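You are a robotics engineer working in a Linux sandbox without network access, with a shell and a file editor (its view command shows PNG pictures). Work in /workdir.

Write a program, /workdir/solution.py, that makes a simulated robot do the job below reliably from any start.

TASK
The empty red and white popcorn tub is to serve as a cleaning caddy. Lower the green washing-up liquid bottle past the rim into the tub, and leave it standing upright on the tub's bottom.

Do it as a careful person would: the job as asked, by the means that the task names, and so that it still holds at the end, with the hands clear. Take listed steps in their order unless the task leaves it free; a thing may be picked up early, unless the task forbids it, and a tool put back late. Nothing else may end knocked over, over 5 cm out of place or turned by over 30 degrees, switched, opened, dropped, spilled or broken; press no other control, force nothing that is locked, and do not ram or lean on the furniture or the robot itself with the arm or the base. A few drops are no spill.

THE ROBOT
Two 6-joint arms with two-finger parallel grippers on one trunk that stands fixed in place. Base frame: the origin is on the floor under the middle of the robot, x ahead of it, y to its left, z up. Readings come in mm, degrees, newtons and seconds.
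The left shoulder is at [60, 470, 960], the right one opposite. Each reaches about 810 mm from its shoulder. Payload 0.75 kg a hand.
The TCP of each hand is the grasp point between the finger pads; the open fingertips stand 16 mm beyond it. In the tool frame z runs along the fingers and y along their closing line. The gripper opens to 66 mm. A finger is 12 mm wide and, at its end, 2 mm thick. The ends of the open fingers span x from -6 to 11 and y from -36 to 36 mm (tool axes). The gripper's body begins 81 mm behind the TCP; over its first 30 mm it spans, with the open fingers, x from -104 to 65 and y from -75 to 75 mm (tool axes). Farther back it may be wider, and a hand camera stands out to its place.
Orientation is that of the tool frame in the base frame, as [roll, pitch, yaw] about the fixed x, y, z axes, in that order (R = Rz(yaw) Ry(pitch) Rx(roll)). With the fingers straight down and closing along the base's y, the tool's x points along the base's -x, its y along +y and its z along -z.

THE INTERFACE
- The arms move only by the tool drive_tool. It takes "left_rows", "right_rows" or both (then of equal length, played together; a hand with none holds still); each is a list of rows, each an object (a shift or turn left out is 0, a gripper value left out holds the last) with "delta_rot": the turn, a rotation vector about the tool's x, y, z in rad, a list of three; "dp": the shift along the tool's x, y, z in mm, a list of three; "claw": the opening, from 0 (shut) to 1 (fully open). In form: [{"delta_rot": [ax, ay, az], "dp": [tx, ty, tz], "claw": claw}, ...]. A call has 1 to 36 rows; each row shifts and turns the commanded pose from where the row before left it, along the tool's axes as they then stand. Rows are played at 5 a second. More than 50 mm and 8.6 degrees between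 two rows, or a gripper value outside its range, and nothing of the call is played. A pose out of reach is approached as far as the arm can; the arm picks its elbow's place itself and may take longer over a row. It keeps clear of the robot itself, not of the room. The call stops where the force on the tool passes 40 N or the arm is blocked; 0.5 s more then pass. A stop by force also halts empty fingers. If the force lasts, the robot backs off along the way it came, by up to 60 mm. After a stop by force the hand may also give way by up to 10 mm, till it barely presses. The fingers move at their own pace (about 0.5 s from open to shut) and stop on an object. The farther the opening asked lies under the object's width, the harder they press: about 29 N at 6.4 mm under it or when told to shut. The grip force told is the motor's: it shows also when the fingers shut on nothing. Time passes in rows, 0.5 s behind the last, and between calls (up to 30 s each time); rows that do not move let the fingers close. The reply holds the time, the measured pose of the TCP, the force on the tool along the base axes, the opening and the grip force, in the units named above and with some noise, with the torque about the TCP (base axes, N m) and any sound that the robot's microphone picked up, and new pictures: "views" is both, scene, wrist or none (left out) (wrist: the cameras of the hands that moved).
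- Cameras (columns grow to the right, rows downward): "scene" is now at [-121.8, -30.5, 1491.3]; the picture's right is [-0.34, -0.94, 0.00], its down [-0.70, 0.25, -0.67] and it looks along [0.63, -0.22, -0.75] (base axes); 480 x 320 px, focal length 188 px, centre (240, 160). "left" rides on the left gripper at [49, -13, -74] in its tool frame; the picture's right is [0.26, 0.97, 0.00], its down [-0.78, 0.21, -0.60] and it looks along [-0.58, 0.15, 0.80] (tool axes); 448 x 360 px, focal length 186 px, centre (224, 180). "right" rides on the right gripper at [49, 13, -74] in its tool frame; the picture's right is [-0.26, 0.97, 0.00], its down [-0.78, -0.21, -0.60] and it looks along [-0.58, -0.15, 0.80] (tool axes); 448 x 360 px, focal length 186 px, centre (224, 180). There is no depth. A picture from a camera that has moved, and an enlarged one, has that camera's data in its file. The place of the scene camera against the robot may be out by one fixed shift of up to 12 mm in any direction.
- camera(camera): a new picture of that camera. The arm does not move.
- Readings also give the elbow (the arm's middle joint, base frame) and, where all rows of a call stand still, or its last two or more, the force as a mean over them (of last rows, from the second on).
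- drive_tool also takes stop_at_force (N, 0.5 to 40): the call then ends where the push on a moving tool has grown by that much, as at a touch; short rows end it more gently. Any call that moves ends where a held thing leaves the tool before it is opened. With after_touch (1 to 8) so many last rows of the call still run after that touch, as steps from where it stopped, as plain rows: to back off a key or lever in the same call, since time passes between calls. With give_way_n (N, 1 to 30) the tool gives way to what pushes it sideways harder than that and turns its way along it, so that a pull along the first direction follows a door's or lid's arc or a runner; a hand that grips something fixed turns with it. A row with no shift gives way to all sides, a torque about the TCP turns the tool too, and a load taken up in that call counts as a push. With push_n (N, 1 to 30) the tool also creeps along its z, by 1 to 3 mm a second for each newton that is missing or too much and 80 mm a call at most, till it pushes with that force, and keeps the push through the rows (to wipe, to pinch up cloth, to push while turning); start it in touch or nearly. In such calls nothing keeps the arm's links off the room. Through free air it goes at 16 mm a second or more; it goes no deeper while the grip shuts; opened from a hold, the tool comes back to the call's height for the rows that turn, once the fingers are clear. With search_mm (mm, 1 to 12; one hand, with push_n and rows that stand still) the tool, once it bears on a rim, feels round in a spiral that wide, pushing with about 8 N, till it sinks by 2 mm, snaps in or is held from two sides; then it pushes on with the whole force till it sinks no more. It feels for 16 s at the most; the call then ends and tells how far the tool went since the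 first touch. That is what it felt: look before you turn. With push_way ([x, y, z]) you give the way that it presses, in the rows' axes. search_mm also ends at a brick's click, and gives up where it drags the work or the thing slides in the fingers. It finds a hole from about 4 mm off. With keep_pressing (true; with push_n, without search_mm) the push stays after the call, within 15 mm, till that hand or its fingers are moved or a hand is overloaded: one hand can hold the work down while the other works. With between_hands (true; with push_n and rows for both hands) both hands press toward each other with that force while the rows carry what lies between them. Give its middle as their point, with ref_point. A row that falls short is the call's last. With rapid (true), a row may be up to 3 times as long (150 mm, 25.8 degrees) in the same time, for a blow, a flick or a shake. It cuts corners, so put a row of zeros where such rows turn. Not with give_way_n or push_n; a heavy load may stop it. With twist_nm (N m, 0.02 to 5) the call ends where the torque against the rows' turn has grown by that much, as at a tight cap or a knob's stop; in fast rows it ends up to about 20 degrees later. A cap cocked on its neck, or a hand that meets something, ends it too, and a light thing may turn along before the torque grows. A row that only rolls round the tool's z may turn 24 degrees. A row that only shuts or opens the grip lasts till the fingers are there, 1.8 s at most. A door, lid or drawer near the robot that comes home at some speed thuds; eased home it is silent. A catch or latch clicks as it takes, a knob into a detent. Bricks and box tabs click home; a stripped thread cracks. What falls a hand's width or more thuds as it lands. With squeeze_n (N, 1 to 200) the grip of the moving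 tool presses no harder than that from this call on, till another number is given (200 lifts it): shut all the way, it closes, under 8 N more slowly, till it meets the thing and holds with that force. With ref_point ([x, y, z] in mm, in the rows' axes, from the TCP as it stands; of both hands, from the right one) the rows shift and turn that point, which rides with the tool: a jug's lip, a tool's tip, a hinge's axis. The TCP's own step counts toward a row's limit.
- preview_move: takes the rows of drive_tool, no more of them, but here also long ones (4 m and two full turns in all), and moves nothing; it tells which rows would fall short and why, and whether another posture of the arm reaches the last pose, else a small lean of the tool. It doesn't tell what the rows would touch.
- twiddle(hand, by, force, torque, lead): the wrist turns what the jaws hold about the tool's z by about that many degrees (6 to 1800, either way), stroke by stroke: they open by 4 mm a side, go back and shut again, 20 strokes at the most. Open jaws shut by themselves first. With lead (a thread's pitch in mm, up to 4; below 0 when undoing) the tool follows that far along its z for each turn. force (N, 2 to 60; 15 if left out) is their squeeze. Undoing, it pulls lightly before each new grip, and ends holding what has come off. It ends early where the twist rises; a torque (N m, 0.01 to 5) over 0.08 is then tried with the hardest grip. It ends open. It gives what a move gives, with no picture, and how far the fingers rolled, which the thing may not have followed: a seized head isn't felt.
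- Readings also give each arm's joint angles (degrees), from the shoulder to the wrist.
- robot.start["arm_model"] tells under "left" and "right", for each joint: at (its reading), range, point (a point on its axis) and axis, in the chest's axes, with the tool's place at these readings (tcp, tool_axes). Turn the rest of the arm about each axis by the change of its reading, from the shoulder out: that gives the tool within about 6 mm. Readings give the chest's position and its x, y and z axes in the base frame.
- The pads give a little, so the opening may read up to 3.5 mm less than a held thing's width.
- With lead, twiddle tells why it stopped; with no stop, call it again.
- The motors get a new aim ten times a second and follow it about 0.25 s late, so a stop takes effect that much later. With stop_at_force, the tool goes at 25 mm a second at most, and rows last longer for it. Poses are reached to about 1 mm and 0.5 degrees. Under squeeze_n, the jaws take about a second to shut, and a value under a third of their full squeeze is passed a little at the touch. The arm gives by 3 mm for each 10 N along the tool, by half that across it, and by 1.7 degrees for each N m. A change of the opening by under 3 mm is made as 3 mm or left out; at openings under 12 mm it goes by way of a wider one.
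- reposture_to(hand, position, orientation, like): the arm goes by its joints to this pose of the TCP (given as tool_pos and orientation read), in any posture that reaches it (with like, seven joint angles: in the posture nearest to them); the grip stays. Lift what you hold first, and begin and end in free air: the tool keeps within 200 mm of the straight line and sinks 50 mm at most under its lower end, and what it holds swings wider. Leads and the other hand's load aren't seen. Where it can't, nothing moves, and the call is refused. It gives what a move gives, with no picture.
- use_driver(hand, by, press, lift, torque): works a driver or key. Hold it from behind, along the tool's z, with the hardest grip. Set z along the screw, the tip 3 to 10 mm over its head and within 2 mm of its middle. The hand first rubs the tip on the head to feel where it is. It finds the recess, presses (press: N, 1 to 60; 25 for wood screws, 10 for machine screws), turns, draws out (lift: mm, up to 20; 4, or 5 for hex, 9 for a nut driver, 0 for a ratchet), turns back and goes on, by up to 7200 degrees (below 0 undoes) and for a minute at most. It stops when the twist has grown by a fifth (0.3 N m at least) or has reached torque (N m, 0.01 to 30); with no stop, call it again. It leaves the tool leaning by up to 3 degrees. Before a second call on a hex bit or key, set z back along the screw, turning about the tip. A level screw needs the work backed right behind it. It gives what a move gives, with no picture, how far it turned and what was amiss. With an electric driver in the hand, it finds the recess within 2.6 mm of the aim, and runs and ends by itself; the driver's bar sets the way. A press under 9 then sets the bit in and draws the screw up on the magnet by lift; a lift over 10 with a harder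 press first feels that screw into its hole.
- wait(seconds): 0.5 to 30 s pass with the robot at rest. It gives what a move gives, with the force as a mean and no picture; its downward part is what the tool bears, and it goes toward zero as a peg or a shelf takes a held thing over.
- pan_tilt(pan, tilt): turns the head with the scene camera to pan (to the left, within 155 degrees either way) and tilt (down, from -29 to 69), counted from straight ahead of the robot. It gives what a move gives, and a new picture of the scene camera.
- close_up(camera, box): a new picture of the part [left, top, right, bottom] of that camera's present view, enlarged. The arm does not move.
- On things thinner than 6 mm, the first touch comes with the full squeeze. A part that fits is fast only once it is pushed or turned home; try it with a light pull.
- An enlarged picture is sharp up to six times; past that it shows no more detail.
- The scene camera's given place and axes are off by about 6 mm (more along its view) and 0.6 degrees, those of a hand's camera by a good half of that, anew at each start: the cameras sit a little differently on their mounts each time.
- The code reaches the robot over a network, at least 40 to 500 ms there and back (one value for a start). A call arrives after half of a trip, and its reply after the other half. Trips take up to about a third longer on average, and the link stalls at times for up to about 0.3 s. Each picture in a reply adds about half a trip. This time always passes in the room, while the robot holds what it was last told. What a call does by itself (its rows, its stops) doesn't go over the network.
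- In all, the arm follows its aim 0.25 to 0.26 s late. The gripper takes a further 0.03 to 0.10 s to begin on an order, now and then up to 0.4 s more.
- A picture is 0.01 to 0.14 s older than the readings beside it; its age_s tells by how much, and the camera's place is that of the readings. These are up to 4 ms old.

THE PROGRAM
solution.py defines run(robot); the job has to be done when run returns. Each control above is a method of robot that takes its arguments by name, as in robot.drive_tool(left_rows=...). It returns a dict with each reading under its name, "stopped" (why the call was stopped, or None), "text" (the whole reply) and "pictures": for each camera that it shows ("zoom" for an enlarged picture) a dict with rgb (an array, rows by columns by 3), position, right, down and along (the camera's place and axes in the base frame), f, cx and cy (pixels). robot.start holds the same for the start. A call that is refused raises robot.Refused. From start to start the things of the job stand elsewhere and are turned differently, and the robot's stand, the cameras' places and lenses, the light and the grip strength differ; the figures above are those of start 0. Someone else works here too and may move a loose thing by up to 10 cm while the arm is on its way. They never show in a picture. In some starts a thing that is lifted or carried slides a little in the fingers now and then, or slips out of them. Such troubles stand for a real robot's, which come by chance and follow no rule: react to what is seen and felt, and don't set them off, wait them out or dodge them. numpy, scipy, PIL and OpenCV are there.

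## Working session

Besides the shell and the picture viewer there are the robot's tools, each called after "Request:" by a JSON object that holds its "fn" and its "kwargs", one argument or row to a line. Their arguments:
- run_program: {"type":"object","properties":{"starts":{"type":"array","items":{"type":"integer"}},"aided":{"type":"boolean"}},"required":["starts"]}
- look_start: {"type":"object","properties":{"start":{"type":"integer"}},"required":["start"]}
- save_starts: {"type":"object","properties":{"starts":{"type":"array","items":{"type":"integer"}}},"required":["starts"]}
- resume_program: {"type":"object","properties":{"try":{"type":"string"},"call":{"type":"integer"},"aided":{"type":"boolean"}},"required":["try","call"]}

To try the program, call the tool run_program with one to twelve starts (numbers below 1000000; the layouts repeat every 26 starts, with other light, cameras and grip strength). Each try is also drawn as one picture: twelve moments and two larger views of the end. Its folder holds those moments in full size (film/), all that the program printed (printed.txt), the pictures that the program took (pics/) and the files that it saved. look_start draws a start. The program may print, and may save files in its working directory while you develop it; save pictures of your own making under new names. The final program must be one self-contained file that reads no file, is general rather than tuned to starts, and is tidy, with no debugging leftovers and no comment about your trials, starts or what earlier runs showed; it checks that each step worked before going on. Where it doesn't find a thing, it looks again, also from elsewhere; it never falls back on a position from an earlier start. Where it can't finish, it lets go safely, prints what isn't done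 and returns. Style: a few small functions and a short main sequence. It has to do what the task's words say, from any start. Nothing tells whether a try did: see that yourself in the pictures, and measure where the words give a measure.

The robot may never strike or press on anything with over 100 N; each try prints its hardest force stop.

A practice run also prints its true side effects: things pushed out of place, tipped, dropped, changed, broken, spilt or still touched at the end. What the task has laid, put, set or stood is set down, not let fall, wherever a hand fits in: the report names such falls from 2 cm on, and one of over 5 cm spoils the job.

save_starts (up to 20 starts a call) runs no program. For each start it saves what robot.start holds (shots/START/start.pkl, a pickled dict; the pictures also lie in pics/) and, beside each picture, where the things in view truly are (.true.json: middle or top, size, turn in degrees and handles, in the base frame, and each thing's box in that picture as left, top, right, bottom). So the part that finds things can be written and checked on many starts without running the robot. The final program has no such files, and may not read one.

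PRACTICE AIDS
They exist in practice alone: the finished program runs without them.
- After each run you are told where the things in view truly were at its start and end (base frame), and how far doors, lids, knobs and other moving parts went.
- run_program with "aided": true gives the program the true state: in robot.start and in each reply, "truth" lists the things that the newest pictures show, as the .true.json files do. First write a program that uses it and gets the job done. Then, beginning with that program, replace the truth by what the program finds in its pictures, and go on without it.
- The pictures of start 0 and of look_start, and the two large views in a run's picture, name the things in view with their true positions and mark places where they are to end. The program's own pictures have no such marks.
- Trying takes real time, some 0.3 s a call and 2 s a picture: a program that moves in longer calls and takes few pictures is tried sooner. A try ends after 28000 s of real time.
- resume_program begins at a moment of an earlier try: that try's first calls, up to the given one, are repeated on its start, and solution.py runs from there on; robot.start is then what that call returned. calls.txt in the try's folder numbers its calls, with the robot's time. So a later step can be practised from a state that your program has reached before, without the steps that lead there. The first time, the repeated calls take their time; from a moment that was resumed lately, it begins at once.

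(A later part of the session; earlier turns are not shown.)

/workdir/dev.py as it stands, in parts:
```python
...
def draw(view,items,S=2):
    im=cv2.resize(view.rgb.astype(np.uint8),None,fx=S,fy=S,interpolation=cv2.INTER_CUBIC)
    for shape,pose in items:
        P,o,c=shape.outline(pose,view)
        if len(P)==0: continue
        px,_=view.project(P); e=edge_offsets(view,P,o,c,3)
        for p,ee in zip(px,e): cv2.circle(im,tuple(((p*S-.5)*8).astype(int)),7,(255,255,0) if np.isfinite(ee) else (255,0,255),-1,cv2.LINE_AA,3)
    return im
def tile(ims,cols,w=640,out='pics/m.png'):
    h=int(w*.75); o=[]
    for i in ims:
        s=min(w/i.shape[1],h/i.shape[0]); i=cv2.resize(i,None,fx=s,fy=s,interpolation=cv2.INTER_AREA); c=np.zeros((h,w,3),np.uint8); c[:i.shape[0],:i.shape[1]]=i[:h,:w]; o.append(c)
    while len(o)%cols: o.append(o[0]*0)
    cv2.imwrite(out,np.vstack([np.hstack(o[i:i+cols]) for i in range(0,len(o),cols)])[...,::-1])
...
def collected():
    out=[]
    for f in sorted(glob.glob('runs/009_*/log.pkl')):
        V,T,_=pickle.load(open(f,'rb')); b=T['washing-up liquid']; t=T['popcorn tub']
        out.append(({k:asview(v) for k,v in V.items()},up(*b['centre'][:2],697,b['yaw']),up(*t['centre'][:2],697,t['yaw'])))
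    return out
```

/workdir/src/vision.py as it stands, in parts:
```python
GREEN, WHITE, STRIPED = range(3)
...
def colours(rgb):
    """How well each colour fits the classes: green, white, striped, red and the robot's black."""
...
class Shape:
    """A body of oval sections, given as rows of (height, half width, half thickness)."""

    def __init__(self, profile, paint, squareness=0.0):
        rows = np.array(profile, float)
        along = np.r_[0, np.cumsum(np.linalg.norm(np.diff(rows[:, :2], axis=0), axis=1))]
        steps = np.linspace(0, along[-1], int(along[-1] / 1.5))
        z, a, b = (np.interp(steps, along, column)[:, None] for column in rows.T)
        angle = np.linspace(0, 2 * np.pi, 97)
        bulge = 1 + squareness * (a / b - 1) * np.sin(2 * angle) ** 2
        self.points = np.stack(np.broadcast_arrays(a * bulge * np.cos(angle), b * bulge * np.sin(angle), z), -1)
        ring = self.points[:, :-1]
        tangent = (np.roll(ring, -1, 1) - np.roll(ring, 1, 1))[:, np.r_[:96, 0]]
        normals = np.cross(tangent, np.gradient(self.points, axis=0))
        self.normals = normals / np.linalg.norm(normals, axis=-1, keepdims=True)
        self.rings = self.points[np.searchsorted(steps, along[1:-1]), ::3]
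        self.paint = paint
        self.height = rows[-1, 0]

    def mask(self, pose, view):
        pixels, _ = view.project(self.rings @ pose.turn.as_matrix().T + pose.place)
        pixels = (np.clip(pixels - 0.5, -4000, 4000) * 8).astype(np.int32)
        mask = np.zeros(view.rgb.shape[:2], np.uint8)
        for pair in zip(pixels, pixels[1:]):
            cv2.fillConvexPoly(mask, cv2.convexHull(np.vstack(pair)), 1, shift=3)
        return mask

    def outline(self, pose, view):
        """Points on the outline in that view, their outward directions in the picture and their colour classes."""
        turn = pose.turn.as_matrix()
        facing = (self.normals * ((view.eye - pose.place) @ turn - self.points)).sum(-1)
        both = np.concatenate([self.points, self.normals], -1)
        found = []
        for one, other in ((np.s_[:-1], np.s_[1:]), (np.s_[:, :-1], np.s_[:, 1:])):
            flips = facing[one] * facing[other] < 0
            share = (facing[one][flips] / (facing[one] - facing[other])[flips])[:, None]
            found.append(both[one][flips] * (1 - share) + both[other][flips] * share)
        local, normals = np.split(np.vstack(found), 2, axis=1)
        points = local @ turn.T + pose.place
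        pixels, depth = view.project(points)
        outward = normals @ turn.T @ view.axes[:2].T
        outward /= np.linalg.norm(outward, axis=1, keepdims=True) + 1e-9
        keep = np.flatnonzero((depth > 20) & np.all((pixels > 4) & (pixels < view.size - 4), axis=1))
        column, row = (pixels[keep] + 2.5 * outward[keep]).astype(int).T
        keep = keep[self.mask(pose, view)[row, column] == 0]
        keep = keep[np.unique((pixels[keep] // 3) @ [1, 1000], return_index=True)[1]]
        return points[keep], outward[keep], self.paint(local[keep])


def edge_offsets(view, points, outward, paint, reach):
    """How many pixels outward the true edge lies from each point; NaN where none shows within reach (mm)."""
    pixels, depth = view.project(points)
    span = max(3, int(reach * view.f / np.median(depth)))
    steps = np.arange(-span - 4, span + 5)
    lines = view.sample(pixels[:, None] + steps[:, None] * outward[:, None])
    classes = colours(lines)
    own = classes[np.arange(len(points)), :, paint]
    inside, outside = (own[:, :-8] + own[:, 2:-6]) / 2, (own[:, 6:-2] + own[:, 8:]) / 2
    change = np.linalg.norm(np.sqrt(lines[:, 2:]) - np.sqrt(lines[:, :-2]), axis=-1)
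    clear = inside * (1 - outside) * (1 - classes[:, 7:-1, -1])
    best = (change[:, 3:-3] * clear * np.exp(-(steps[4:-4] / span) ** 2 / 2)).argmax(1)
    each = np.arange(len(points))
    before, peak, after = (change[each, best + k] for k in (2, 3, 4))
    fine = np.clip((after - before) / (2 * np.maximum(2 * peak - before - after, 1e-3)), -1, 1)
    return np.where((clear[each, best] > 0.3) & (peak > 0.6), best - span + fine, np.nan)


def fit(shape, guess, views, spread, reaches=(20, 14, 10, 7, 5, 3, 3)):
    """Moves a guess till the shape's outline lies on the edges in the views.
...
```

View /workdir/pics/m.png

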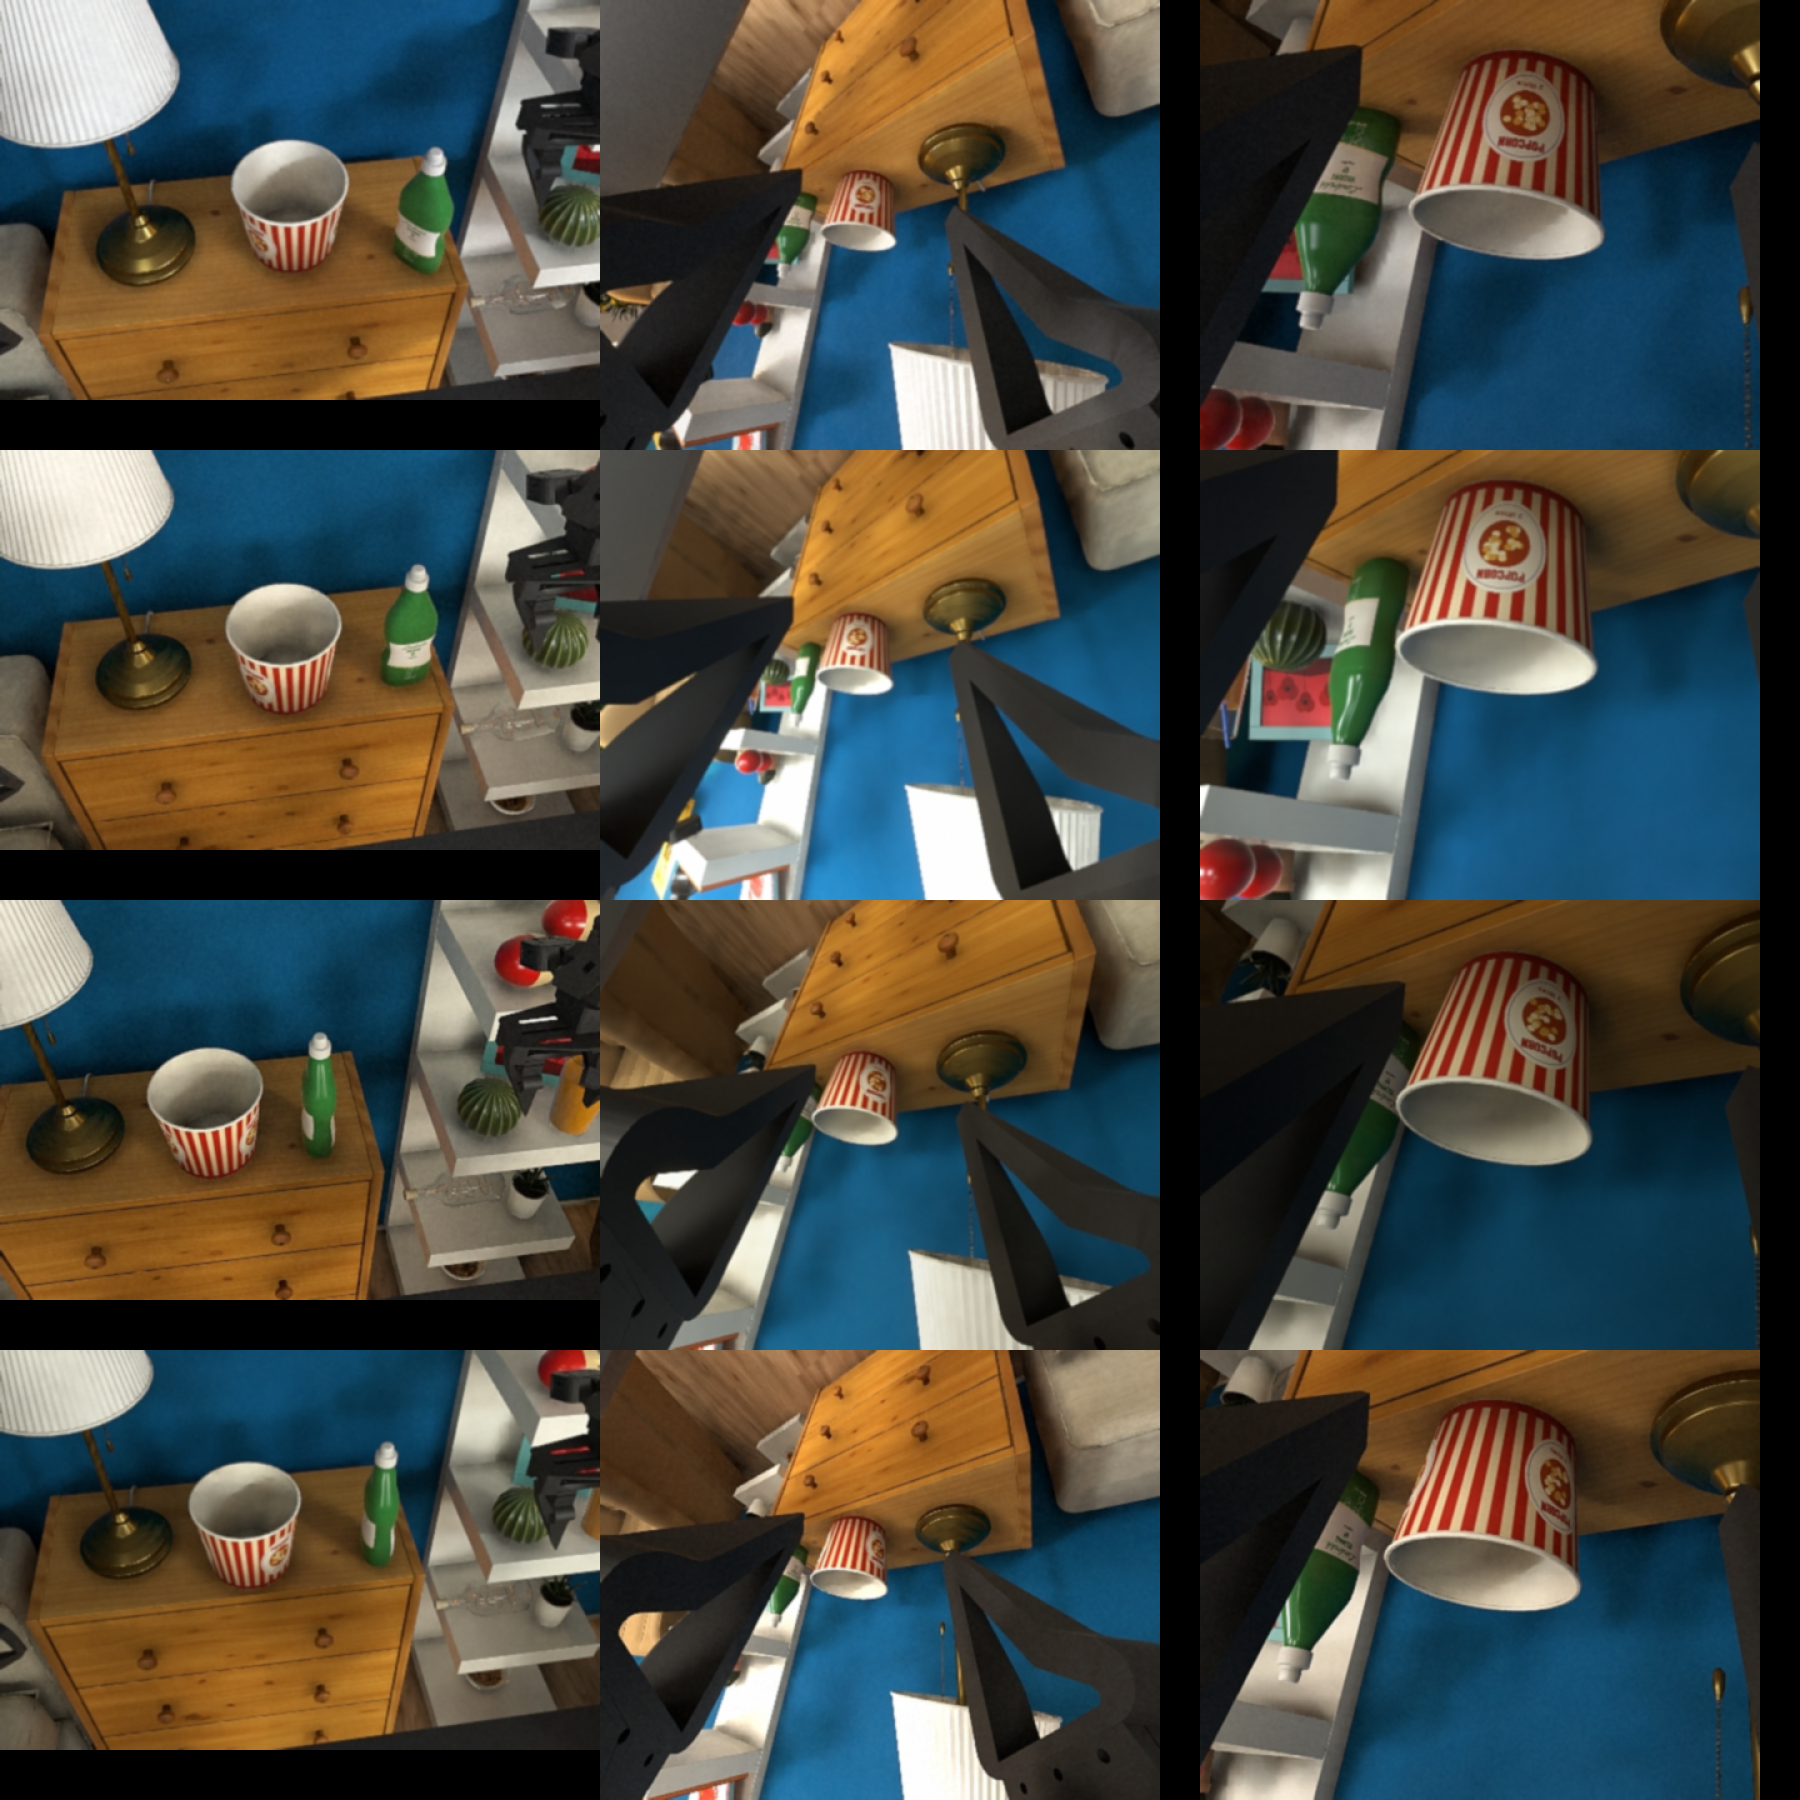

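```bash
cd /workdir && cat > v2.py <<'E'
from dev import *
D=collected()
ims=[]
for V,b,t in D[:7]:
    for k in ('wide','ltub'):
        v=V[k]; c=colours(v.rgb)
        im=np.dstack([c[...,3],c[...,0],c[...,1]])*255
        ims.append(im.astype(np.uint8))
tile(ims,4,450)
# colour stats
for V,b,t in D:
    v=V['ltub']
    print(v.size, v.f, v.eye, V['tub'].f, V['wide'].f)
E
python3 v2.py
```

```text
[448 360] 481.3 [ 188.7  292.1 1006.5] 1252.0 509.7
[448 360] 486.9 [ 192.   292.  1007.2] 1158.7 512.1
[448 360] 424.8 [ 213.2  310.4 1006.8] 1263.7 510.6
[448 360] 470.4 [ 212.7  310.3 1006.8] 1322.0 509.4
[448 360] 402.2 [ 197.1  296.7 1006. ] 1225.9 508.6
[448 360] 449.0 [ 201.3  300.5 1004.2] 1133.8 510.2
[448 360] 440.2 [ 206.2  302.8 1005.6] 1064.9 508.9
```

View /workdir/pics/m.png

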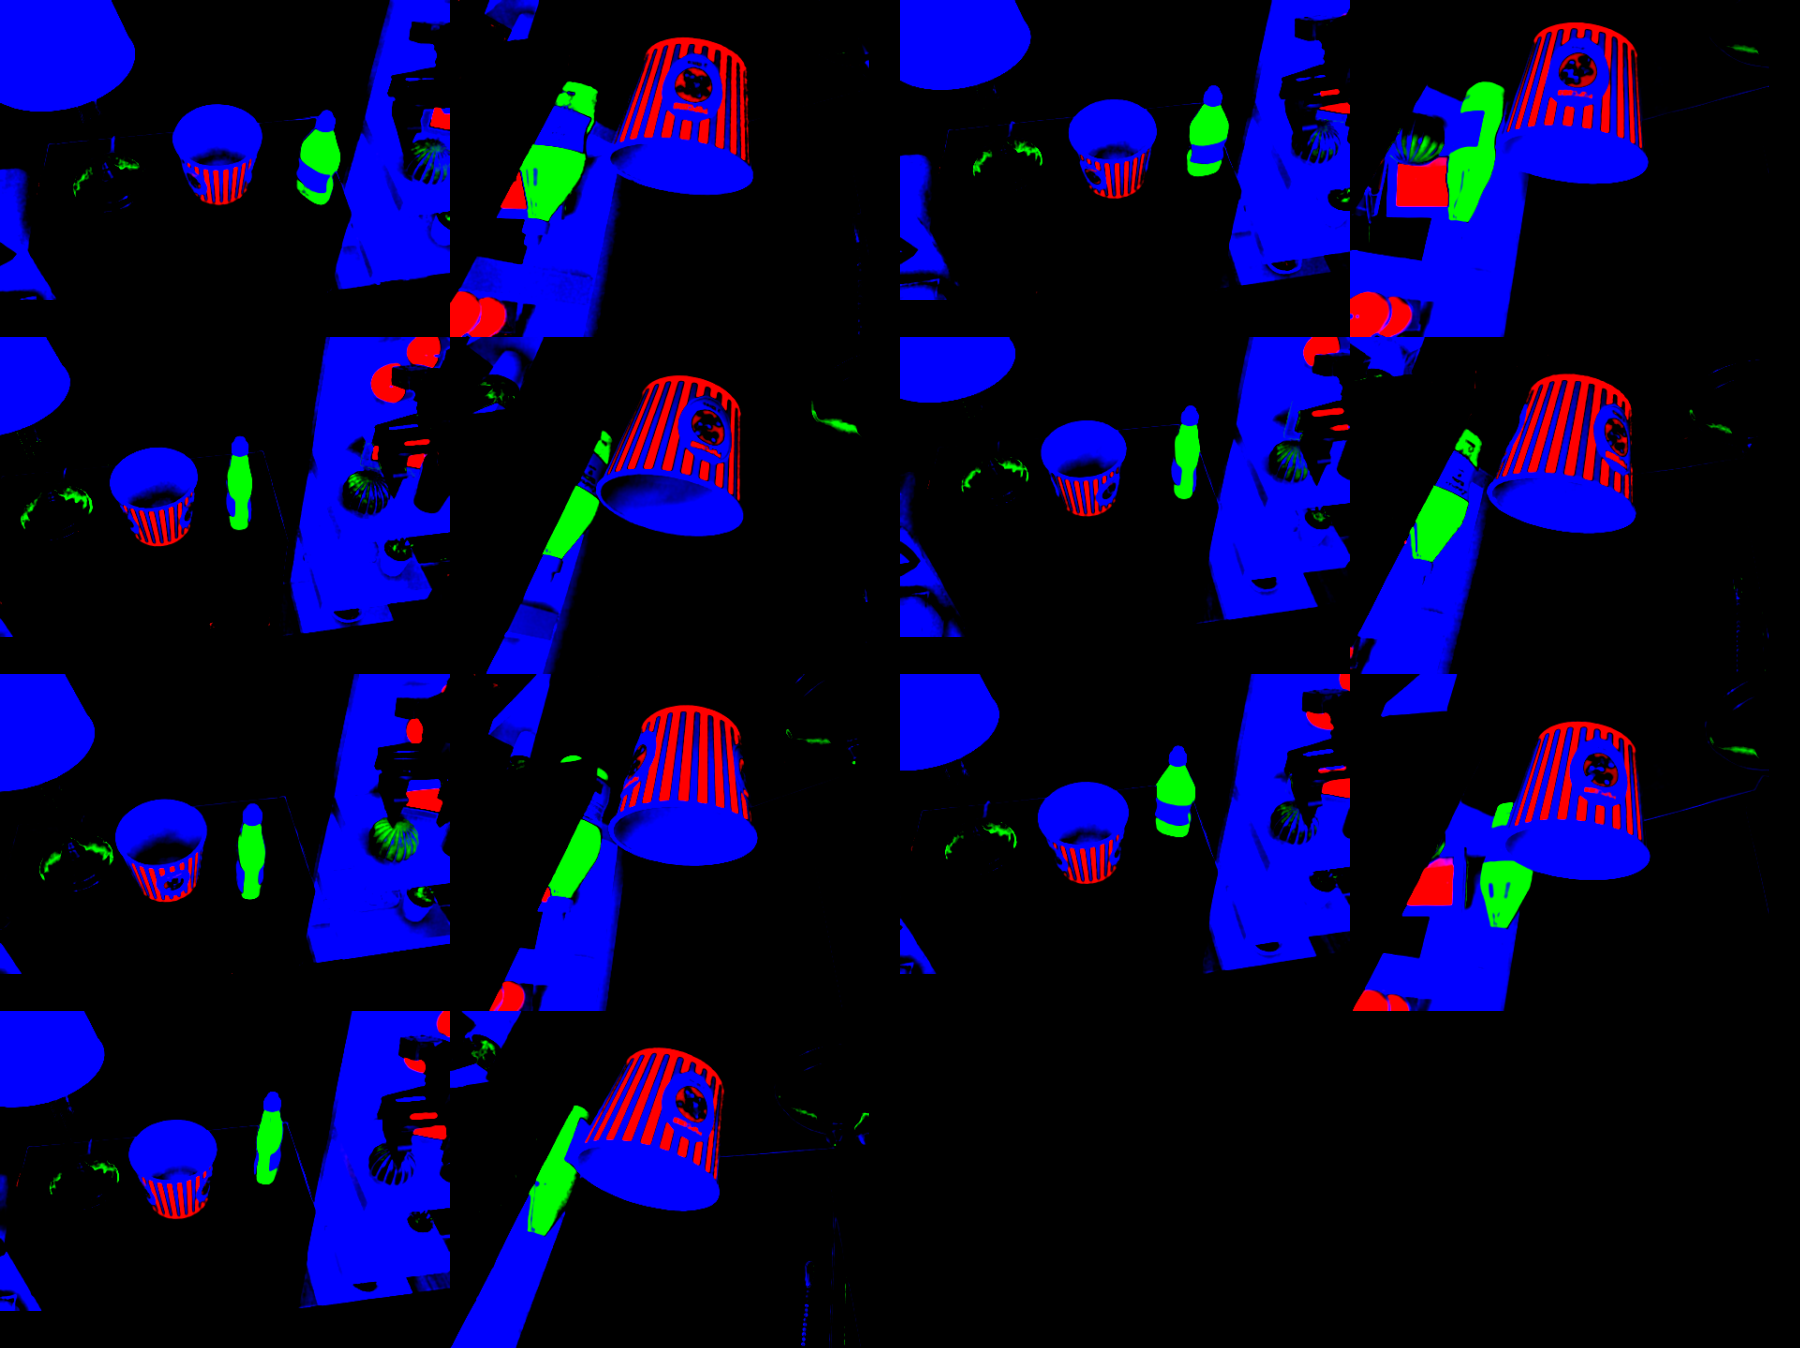

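```bash
cd /workdir && python3 - <<'E'
import re
s=open('src/vision.py').read()
s=s.replace("""    own = classes[np.arange(len(points)), :, paint]
""","""    own = cv2.morphologyEx(classes[np.arange(len(points)), :, paint], cv2.MORPH_CLOSE, np.ones((1, 7)))
""")
open('src/vision.py','w').write(s)
E
cat > prof4.py <<'E'
from dev import *
import time
def tpaint(p): return np.where(p[:,2]>130,WHITE,STRIPED)
def mk(r0,r1,h,lip=3): return Shape([(0,1,1),(0,r0,r0),(h-5,r1-lip,r1-lip),(h-4,r1-.7,r1-.7),(h-2.5,r1,r1),(h-1,r1-.7,r1-.7),(h,r1-2,r1-2),(h,1,1)],tpaint)
D=collected()
def ev(x):
    T=mk(*x); return [[fit(T,t,[V[k]],[30,30,30,s,s,.01]) for V,b,t in D] for k,s in(('tub',1),('ltub',4))]
for x in [(63,82,135,3),(63,83,135,3),(63,83,137,3),(62,83,137,3),(64,83,137,3),(63,83,137,2),(63,83,137,4),(63,83,140,3),(63,84,137,3),(61,80,135,2),(61,81,135,2),(62,81,135,2),(62,82,135,2)]:
    t0=time.time(); F=ev(x); print(x,*[(float(np.mean([f[1] for f in G]).round(2)),np.mean([f[0].place-d[2].place for f,d in zip(G,D)],0)) for G in F],round(time.time()-t0,1))
T=mk(63,83,137); ims=[]
for V,b,t in D:
    o=[]
    for k,s in (('tub',1),('ltub',4)): p,s=fit(T,t,[V[k]],[30,30,30,s,s,.01]); o+=[p.place-t.place,np.degrees((p.turn*t.turn.inv()).as_rotvec()),round(s,2)]
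    print('T',*o)
for V,b,t in D[:6]:
    ims+=[draw(V['ltub'],[(T,fit(T,t,[V['ltub']],[30,30,30,4,4,.01])[0])],3)[:750,250:1150]]
tile(ims,3,640)
E
python3 prof4.py
```

```text
(63, 82, 135, 3) (0.83, array([-5.5,  2.7, 13.5])) (0.61, array([ 0.8,  9.7, -4.9])) 0.2
(63, 83, 135, 3) (0.82, array([-2.2,  2.7,  8.4])) (0.6, array([ 2.3,  8.2, -6.3])) 0.2
(63, 83, 137, 3) (0.83, array([0.8, 2.7, 4.3])) (0.62, array([ 3.6,  6.5, -8.7])) 0.2
(62, 83, 137, 3) (0.81, array([-2.3,  2.6,  6.5])) (0.62, array([ 1.6,  8.6, -7.6])) 0.2
(64, 83, 137, 3) (0.83, array([3.4, 2.7, 2.5])) (0.61, array([ 5.3,  5.5, -9.5])) 0.2
(63, 83, 137, 2) (0.82, array([1.4, 2.7, 3.6])) (0.61, array([ 4.2,  6.1, -9. ])) 0.2
(63, 83, 137, 4) (0.81, array([0.6, 2.6, 4.7])) (0.64, array([ 3.9,  6. , -8.9])) 0.2
(63, 83, 140, 3) (0.81, array([ 5. ,  2.6, -1.6])) (0.61, array([  6.4,   3.4, -12.9])) 0.2
(63, 84, 137, 3) (0.8, array([ 3.6,  2.6, -0.2])) (0.6, array([ 5. ,  5.3, -9.8])) 0.2
(61, 80, 135, 2) (0.81, array([-16.6,   2.7,  26.3])) (0.63, array([-4.5, 14.3, -1.6])) 0.2
(61, 81, 135, 2) (0.82, array([-13.7,   2.6,  21.6])) (0.63, array([-3.9, 13.8, -2.2])) 0.2
(62, 81, 135, 2) (0.82, array([-11.2,   2.7,  19.8])) (0.62, array([-1.9, 12.2, -3.2])) 0.2
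(62, 82, 135, 2) (0.81, array([-8. ,  2.7, 14.9])) (0.6, array([-0.4, 10.5, -4.5])) 0.2
T [-0.4 -0.4 11.5] [ 0.  -0.3  0. ] 0.87 [ 18.9  10.7 -13.7] [-2.  -0.4 -0. ] 0.57
T [4.1 1.7 6.6] [-1. -0. -0.] 0.79 [ -5.3  10.5 -20. ] [-2.9  1.  -0. ] 0.56
T [-0.1 11.4 -8. ] [ 0.1  0.5 -0. ] 0.8 [ 6.2 11.3 -6.2] [ 0.6  0.  -0. ] 0.61
T [ 13.4 -16.8   9.7] [ 0.3 -0.9  0. ] 0.8 [-1.6  0.1 -6.7] [-0.7  1.5 -0. ] 0.74
T [ 5.  14.7  0. ] [-0.3 -0.1  0. ] 0.89 [  1.7  15.5 -13.8] [-2.4  5.7 -0. ] 0.66
T [-13.5   6.6  14.5] [-0.1  0.1  0. ] 0.82 [11.6  3.6  2.3] [-4.1  0.9  0. ] 0.56
T [-3.1  1.5 -4.2] [-0.3  0.5  0. ] 0.84 [-6.2 -6.4 -2.6] [ 2.4 -1.8 -0. ] 0.65
```

View /workdir/pics/m.png

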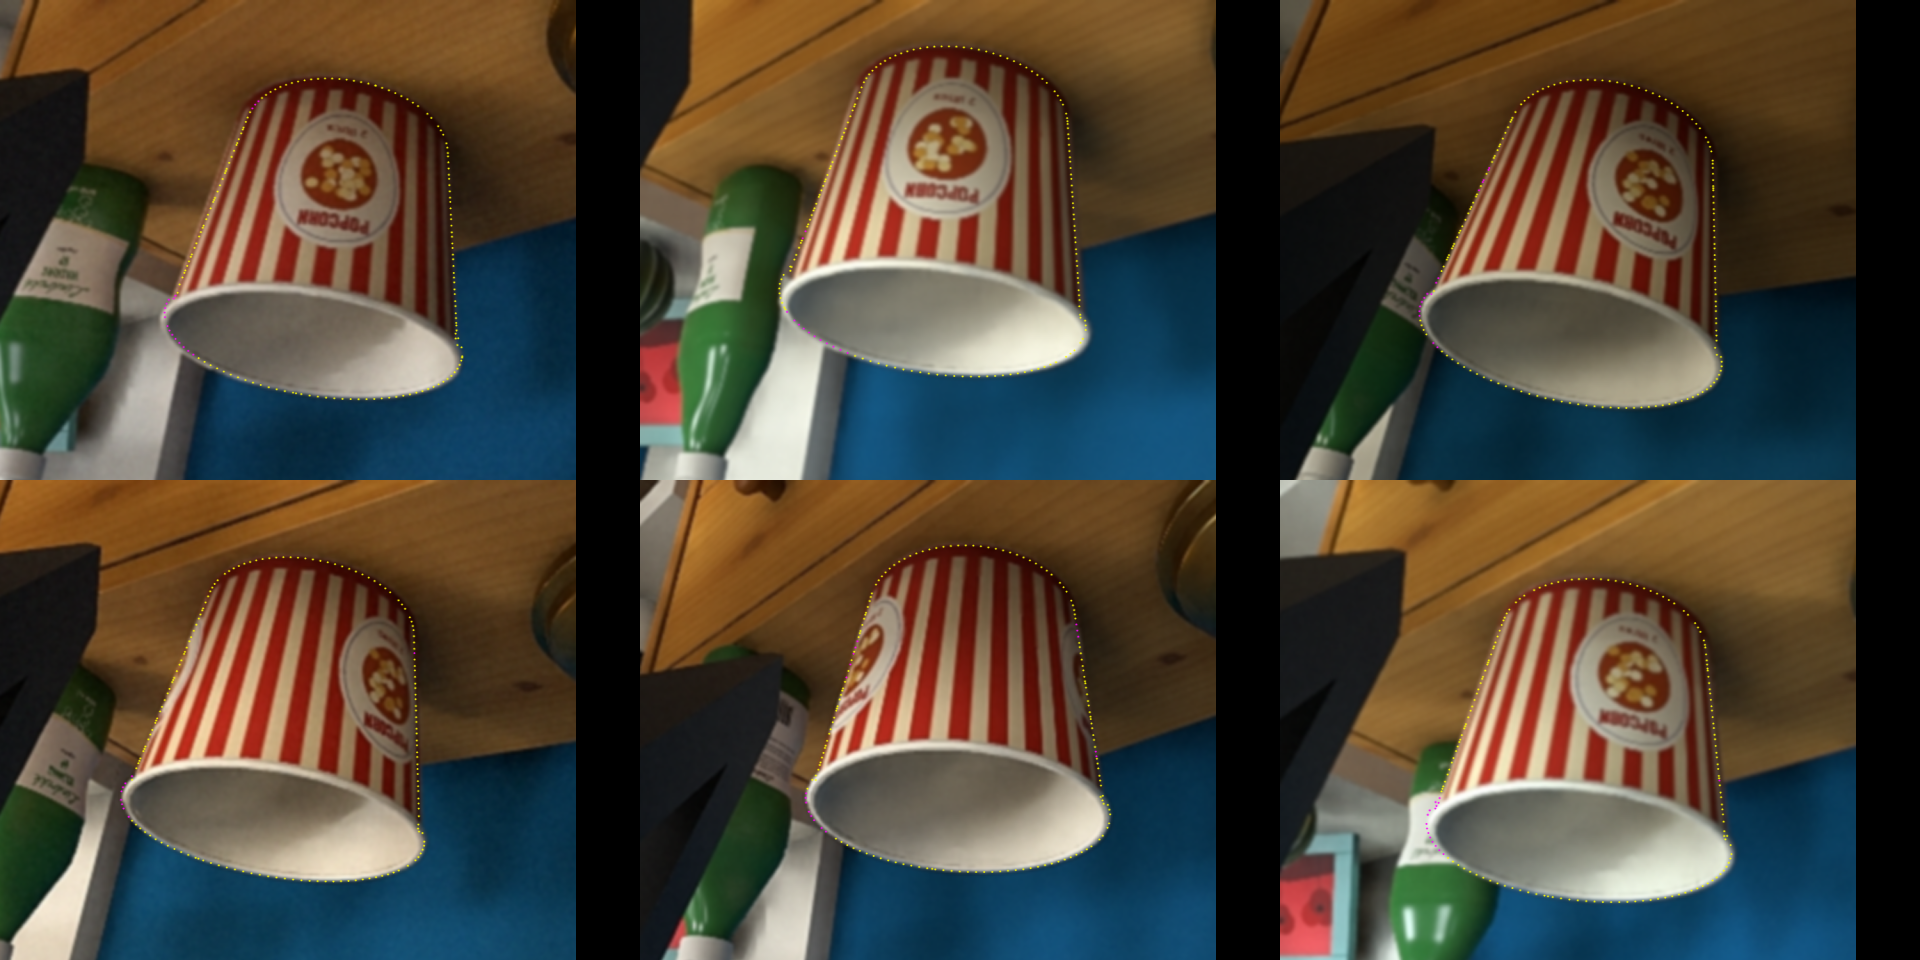

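```bash
cd /workdir && python3 - <<'E'
s=open('src/vision.py').read()
s=s.replace('''    """A body of oval sections, given as rows of (height, half width, half thickness)."""

    def __init__(self, profile, paint, squareness=0.0):''','''    """A body of oval sections, given as rows of (height, half width, half thickness).

    paint gives the colour class of its points; what lies above lip shows against the body itself, too.
    """

    def __init__(self, profile, paint, squareness=0.0, lip=np.inf):''')
s=s.replace('''        self.paint = paint
        self.height = rows[-1, 0]''','''        self.paint, self.lip, self.height = paint, lip, rows[-1, 0]''')
s=s.replace('''        keep = keep[self.mask(pose, view)[row, column] == 0]''','''        keep = keep[(self.mask(pose, view)[row, column] == 0) | (local[keep, 2] > self.lip)]''')
open('src/vision.py','w').write(s)
E
sed -i 's/(h,1,1)\],tpaint)/(h,1,1)],tpaint,lip=h-4)/' prof4.py && python3 prof4.py
```

```text
(63, 82, 135, 3) (0.76, array([-5.6,  2.7, 13.5])) (0.6, array([ 1.7,  8.9, -5.5])) 0.2
(63, 83, 135, 3) (0.76, array([-2.3,  2.7,  8.5])) (0.59, array([ 2. ,  8.7, -6.1])) 0.2
(63, 83, 137, 3) (0.76, array([0.7, 2.7, 4.3])) (0.62, array([ 4.1,  6.2, -8.9])) 0.2
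(62, 83, 137, 3) (0.74, array([-2.3,  2.6,  6.6])) (0.61, array([ 1.9,  8.2, -7.9])) 0.2
(64, 83, 137, 3) (0.76, array([3.2, 2.7, 2.5])) (0.61, array([ 5.4,  5.5, -9.5])) 0.2
(63, 83, 137, 2) (0.77, array([1.3, 2.8, 3.7])) (0.61, array([ 4.1,  6.3, -8.9])) 0.2
(63, 83, 137, 4) (0.75, array([0.4, 2.7, 4.6])) (0.61, array([ 4.2,  6.1, -9. ])) 0.2
(63, 83, 140, 3) (0.74, array([ 4.8,  2.6, -1.6])) (0.61, array([  6.8,   2.9, -13.2])) 0.2
(63, 84, 137, 3) (0.74, array([ 3.7,  2.6, -0.1])) (0.59, array([ 5.2,  5.1, -9.9])) 0.2
(61, 80, 135, 2) (0.78, array([-16.7,   2.7,  26.5])) (0.63, array([-4.5, 14.3, -1.6])) 0.2
(61, 81, 135, 2) (0.78, array([-13.6,   2.6,  21.7])) (0.62, array([-3.8, 13.9, -2.2])) 0.2
(62, 81, 135, 2) (0.78, array([-11.3,   2.7,  19.9])) (0.62, array([-2.1, 12.4, -3.1])) 0.2
(62, 82, 135, 2) (0.79, array([-7.9,  2.7, 15.1])) (0.6, array([-0.5, 10.6, -4.4])) 0.2
T [-0.3 -0.5 11.4] [-0.  -0.3  0. ] 0.79 [ 18.5  11.4 -13.4] [-1.8 -0.2 -0. ] 0.54
T [4.2 1.7 6.5] [-1. -0. -0.] 0.73 [ -2.3   8.4 -21.8] [-3.5 -0.2 -0. ] 0.55
T [-0.2 11.4 -8.1] [ 0.1  0.7 -0. ] 0.75 [ 6.1 11.4 -6.1] [ 0.6  0.1 -0. ] 0.61
T [ 13.4 -16.8   9.7] [ 0.3 -1.   0. ] 0.76 [-1.7  0.2 -6.7] [-0.6  1.5  0. ] 0.75
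T [ 4.7 14.8  0. ] [-0.3  0.3  0. ] 0.81 [  1.8  15.6 -13.8] [-2.4  5.6  0. ] 0.66
T [-13.6   6.6  14.5] [-0.1  0.2 -0. ] 0.75 [12.2  2.9  2. ] [-4.3  0.7 -0. ] 0.56
T [-3.2  1.6 -4.3] [-0.2  0.7 -0. ] 0.77 [-6.  -6.6 -2.7] [ 2.3 -1.9 -0. ] 0.65
```

View /workdir/pics/m.png

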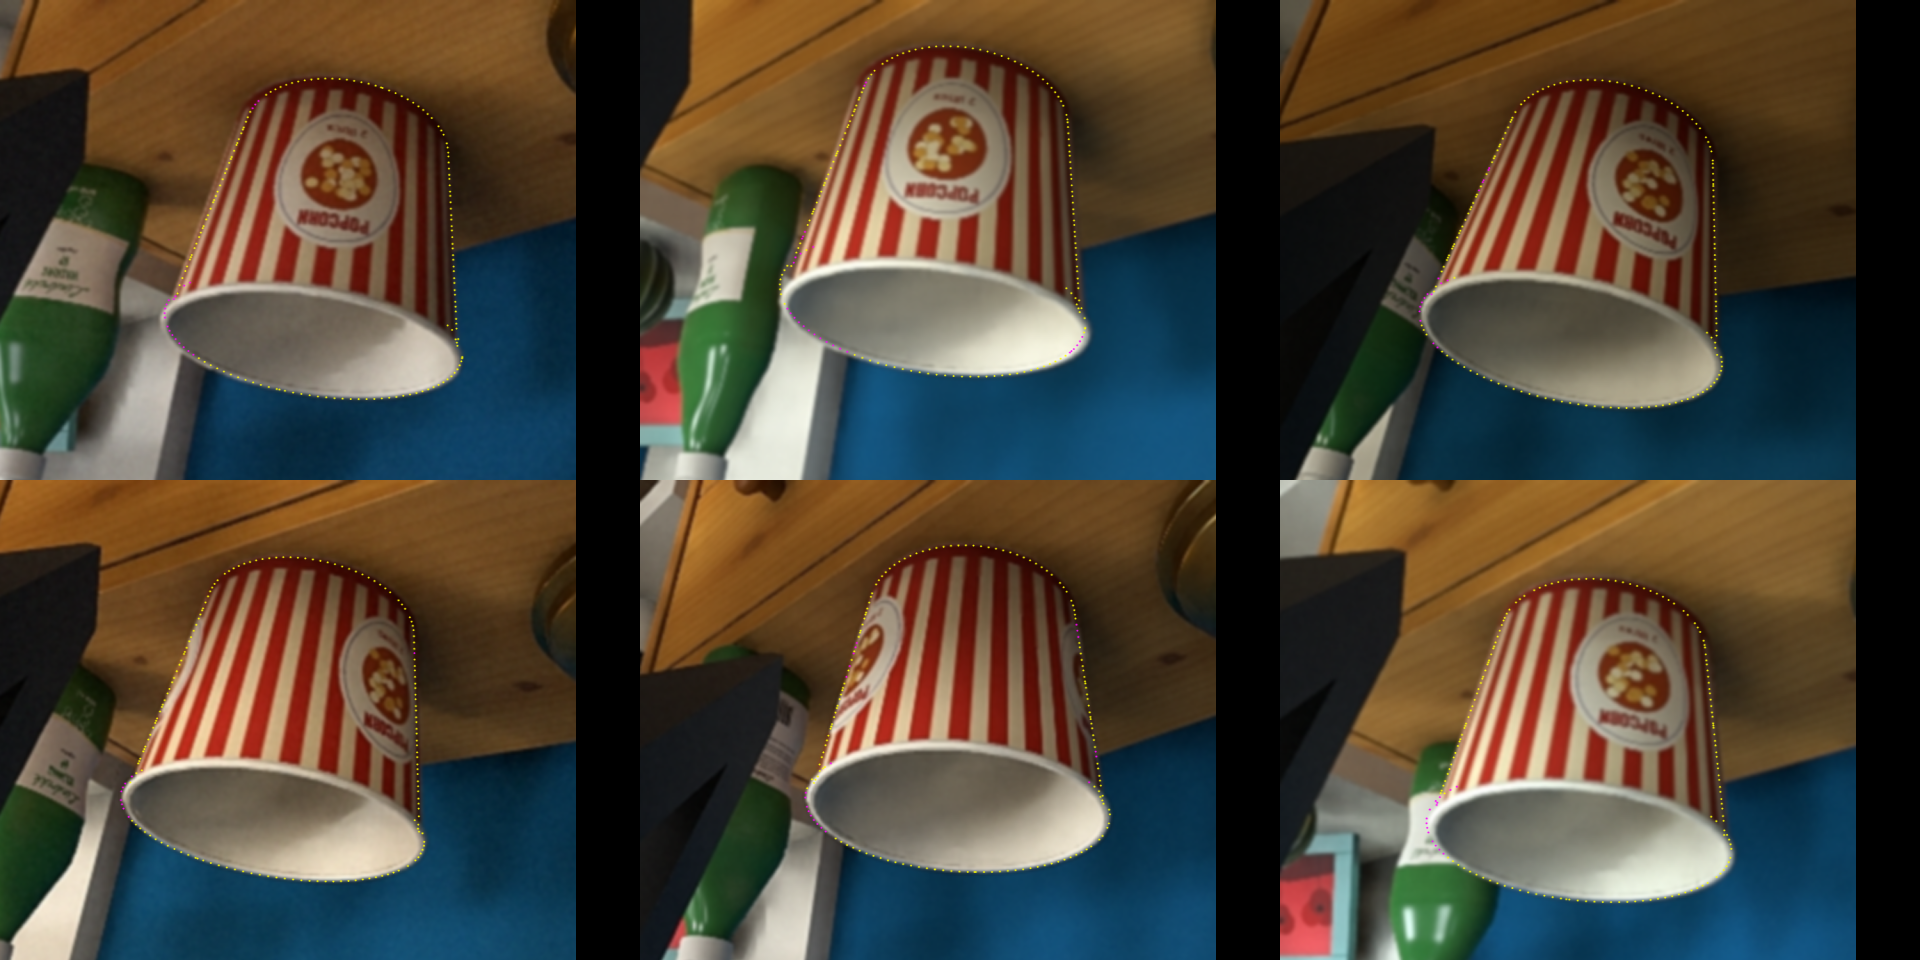

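```bash
cd /workdir && cat > prof4.py <<'E'
from dev import *
import time
def mk(r0,r1,h,lip=3,t=5): return Shape([(0,1,1),(0,r0,r0),(h-t,r1-lip,r1-lip),(h-t-.5,r1-1,r1-1),(h-t/2,r1,r1),(h,r1-1.5,r1-1.5),(h,1,1)],lambda p:np.where(p[:,2]>h-t-1,WHITE,STRIPED),lip=h-t-1)
D=collected()
def ev(x):
    T=mk(*x); return [[fit(T,t,[V[k]],[30,30,30,s,s,.01]) for V,b,t in D] for k,s in(('tub',1),('ltub',4))]
for x in [(63,83,137,4,5),(63,83,137,3,5),(63,83,137,4,4),(63,83,137,4,6),(62,83,137,4,5),(64,83,137,4,5),(63,83,135,4,5),(63,83,139,4,5),(63,82,137,4,5),(63,84,137,4,5),(63,83,137,5,5),(61,81,135,4,5),(62,81,135,4,4)]:
    t0=time.time(); F=ev(x); print(x,*[(float(np.mean([f[1] for f in G]).round(2)),np.mean([f[0].place-d[2].place for f,d in zip(G,D)],0)) for G in F],round(time.time()-t0,1))
T=mk(63,83,137,4,5); ims=[]
for V,b,t in D:
    o=[]
    for k,s in (('tub',1),('ltub',4)): p,s=fit(T,t,[V[k]],[30,30,30,s,s,.01]); o+=[p.place-t.place,np.degrees((p.turn*t.turn.inv()).as_rotvec()),round(s,2)]
    print('T',*o)
for V,b,t in D[:3]:
    ims+=[draw(V['ltub'],[(T,fit(T,t,[V['ltub']],[30,30,30,4,4,.01])[0])],3)[:750,250:1150]]
for V,b,t in D[:3]:
    ims+=[draw(V['tub'],[(T,fit(T,t,[V['tub']],[30,30,30,1,1,.01])[0])],3)]
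tile(ims,3,640)
E
python3 prof4.py
```

```text
(63, 83, 137, 4, 5) (0.67, array([0.4, 2.7, 5.2])) (0.57, array([ 1.2,  8.5, -7.2])) 0.2
(63, 83, 137, 3, 5) (0.72, array([0.5, 2.7, 4.8])) (0.6, array([ 0.5,  8.8, -6.8])) 0.2
(63, 83, 137, 4, 4) (0.67, array([0.6, 2.7, 5. ])) (0.58, array([ 1.6,  8. , -7.6])) 0.2
(63, 83, 137, 4, 6) (0.69, array([0.1, 2.7, 5.4])) (0.58, array([ 0. ,  9.2, -6.5])) 0.2
(62, 83, 137, 4, 5) (0.65, array([-2.9,  2.7,  7.7])) (0.59, array([-1.2, 10.7, -6. ])) 0.2
(64, 83, 137, 4, 5) (0.67, array([3.1, 2.7, 3.2])) (0.59, array([ 1.9,  7.9, -7.5])) 0.2
(63, 83, 135, 4, 5) (0.67, array([-2.7,  2.7,  9.5])) (0.57, array([-1.8, 11.3, -3.8])) 0.2
(63, 83, 139, 4, 5) (0.66, array([2.9, 2.6, 1.4])) (0.56, array([  3.5,   6.1, -10.3])) 0.2
(63, 82, 137, 4, 5) (0.66, array([-3. ,  2.7, 10. ])) (0.56, array([ 0.3,  9.2, -6.4])) 0.2
(63, 84, 137, 4, 5) (0.65, array([3.5, 2.7, 0.7])) (0.56, array([ 1.5,  8. , -7.7])) 0.2
(63, 83, 137, 5, 5) (0.63, array([0. , 2.7, 5.8])) (0.55, array([ 1.2,  8.3, -7.3])) 0.2
(61, 81, 135, 4, 5) (0.67, array([-14.3,   2.6,  22.7])) (0.58, array([-6.2, 15.5, -0.9])) 0.2
(62, 81, 135, 4, 4) (0.67, array([-11.8,   2.7,  20.9])) (0.57, array([-4.2, 13.5, -2.2])) 0.2
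T [-0.9 -0.2 12.6] [ 0.  -0.8 -0. ] 0.69 [11.7 16.6 -9.5] [-0.5  2.1  0. ] 0.53
T [3.8 1.7 7.4] [-1.  -0.5  0. ] 0.65 [-12.8  16.6 -15.1] [-1.4  3.9 -0. ] 0.54
T [-0.3 11.2 -7.2] [0. 0. 0.] 0.67 [ 5.8 11.8 -6. ] [ 0.8 -0.  -0. ] 0.58
T [ 13.5 -16.6  10. ] [ 0.3 -1.2  0. ] 0.69 [-2.   0.5 -6.6] [-0.7  1.3 -0. ] 0.71
T [ 4.4 14.5  1.2] [-0.3 -0.4  0. ] 0.69 [  2.5  15.  -14.4] [-2.6  5.1 -0. ] 0.59
T [-14.1   6.6  15.6] [-0.1 -0.3  0. ] 0.64 [8.8 6.4 3.9] [-3.3  1.6  0. ] 0.53
T [-3.8  1.6 -3.2] [-0.2  0.2  0. ] 0.67 [-5.8 -7.3 -3.1] [ 2.1 -2.1  0. ] 0.53
```

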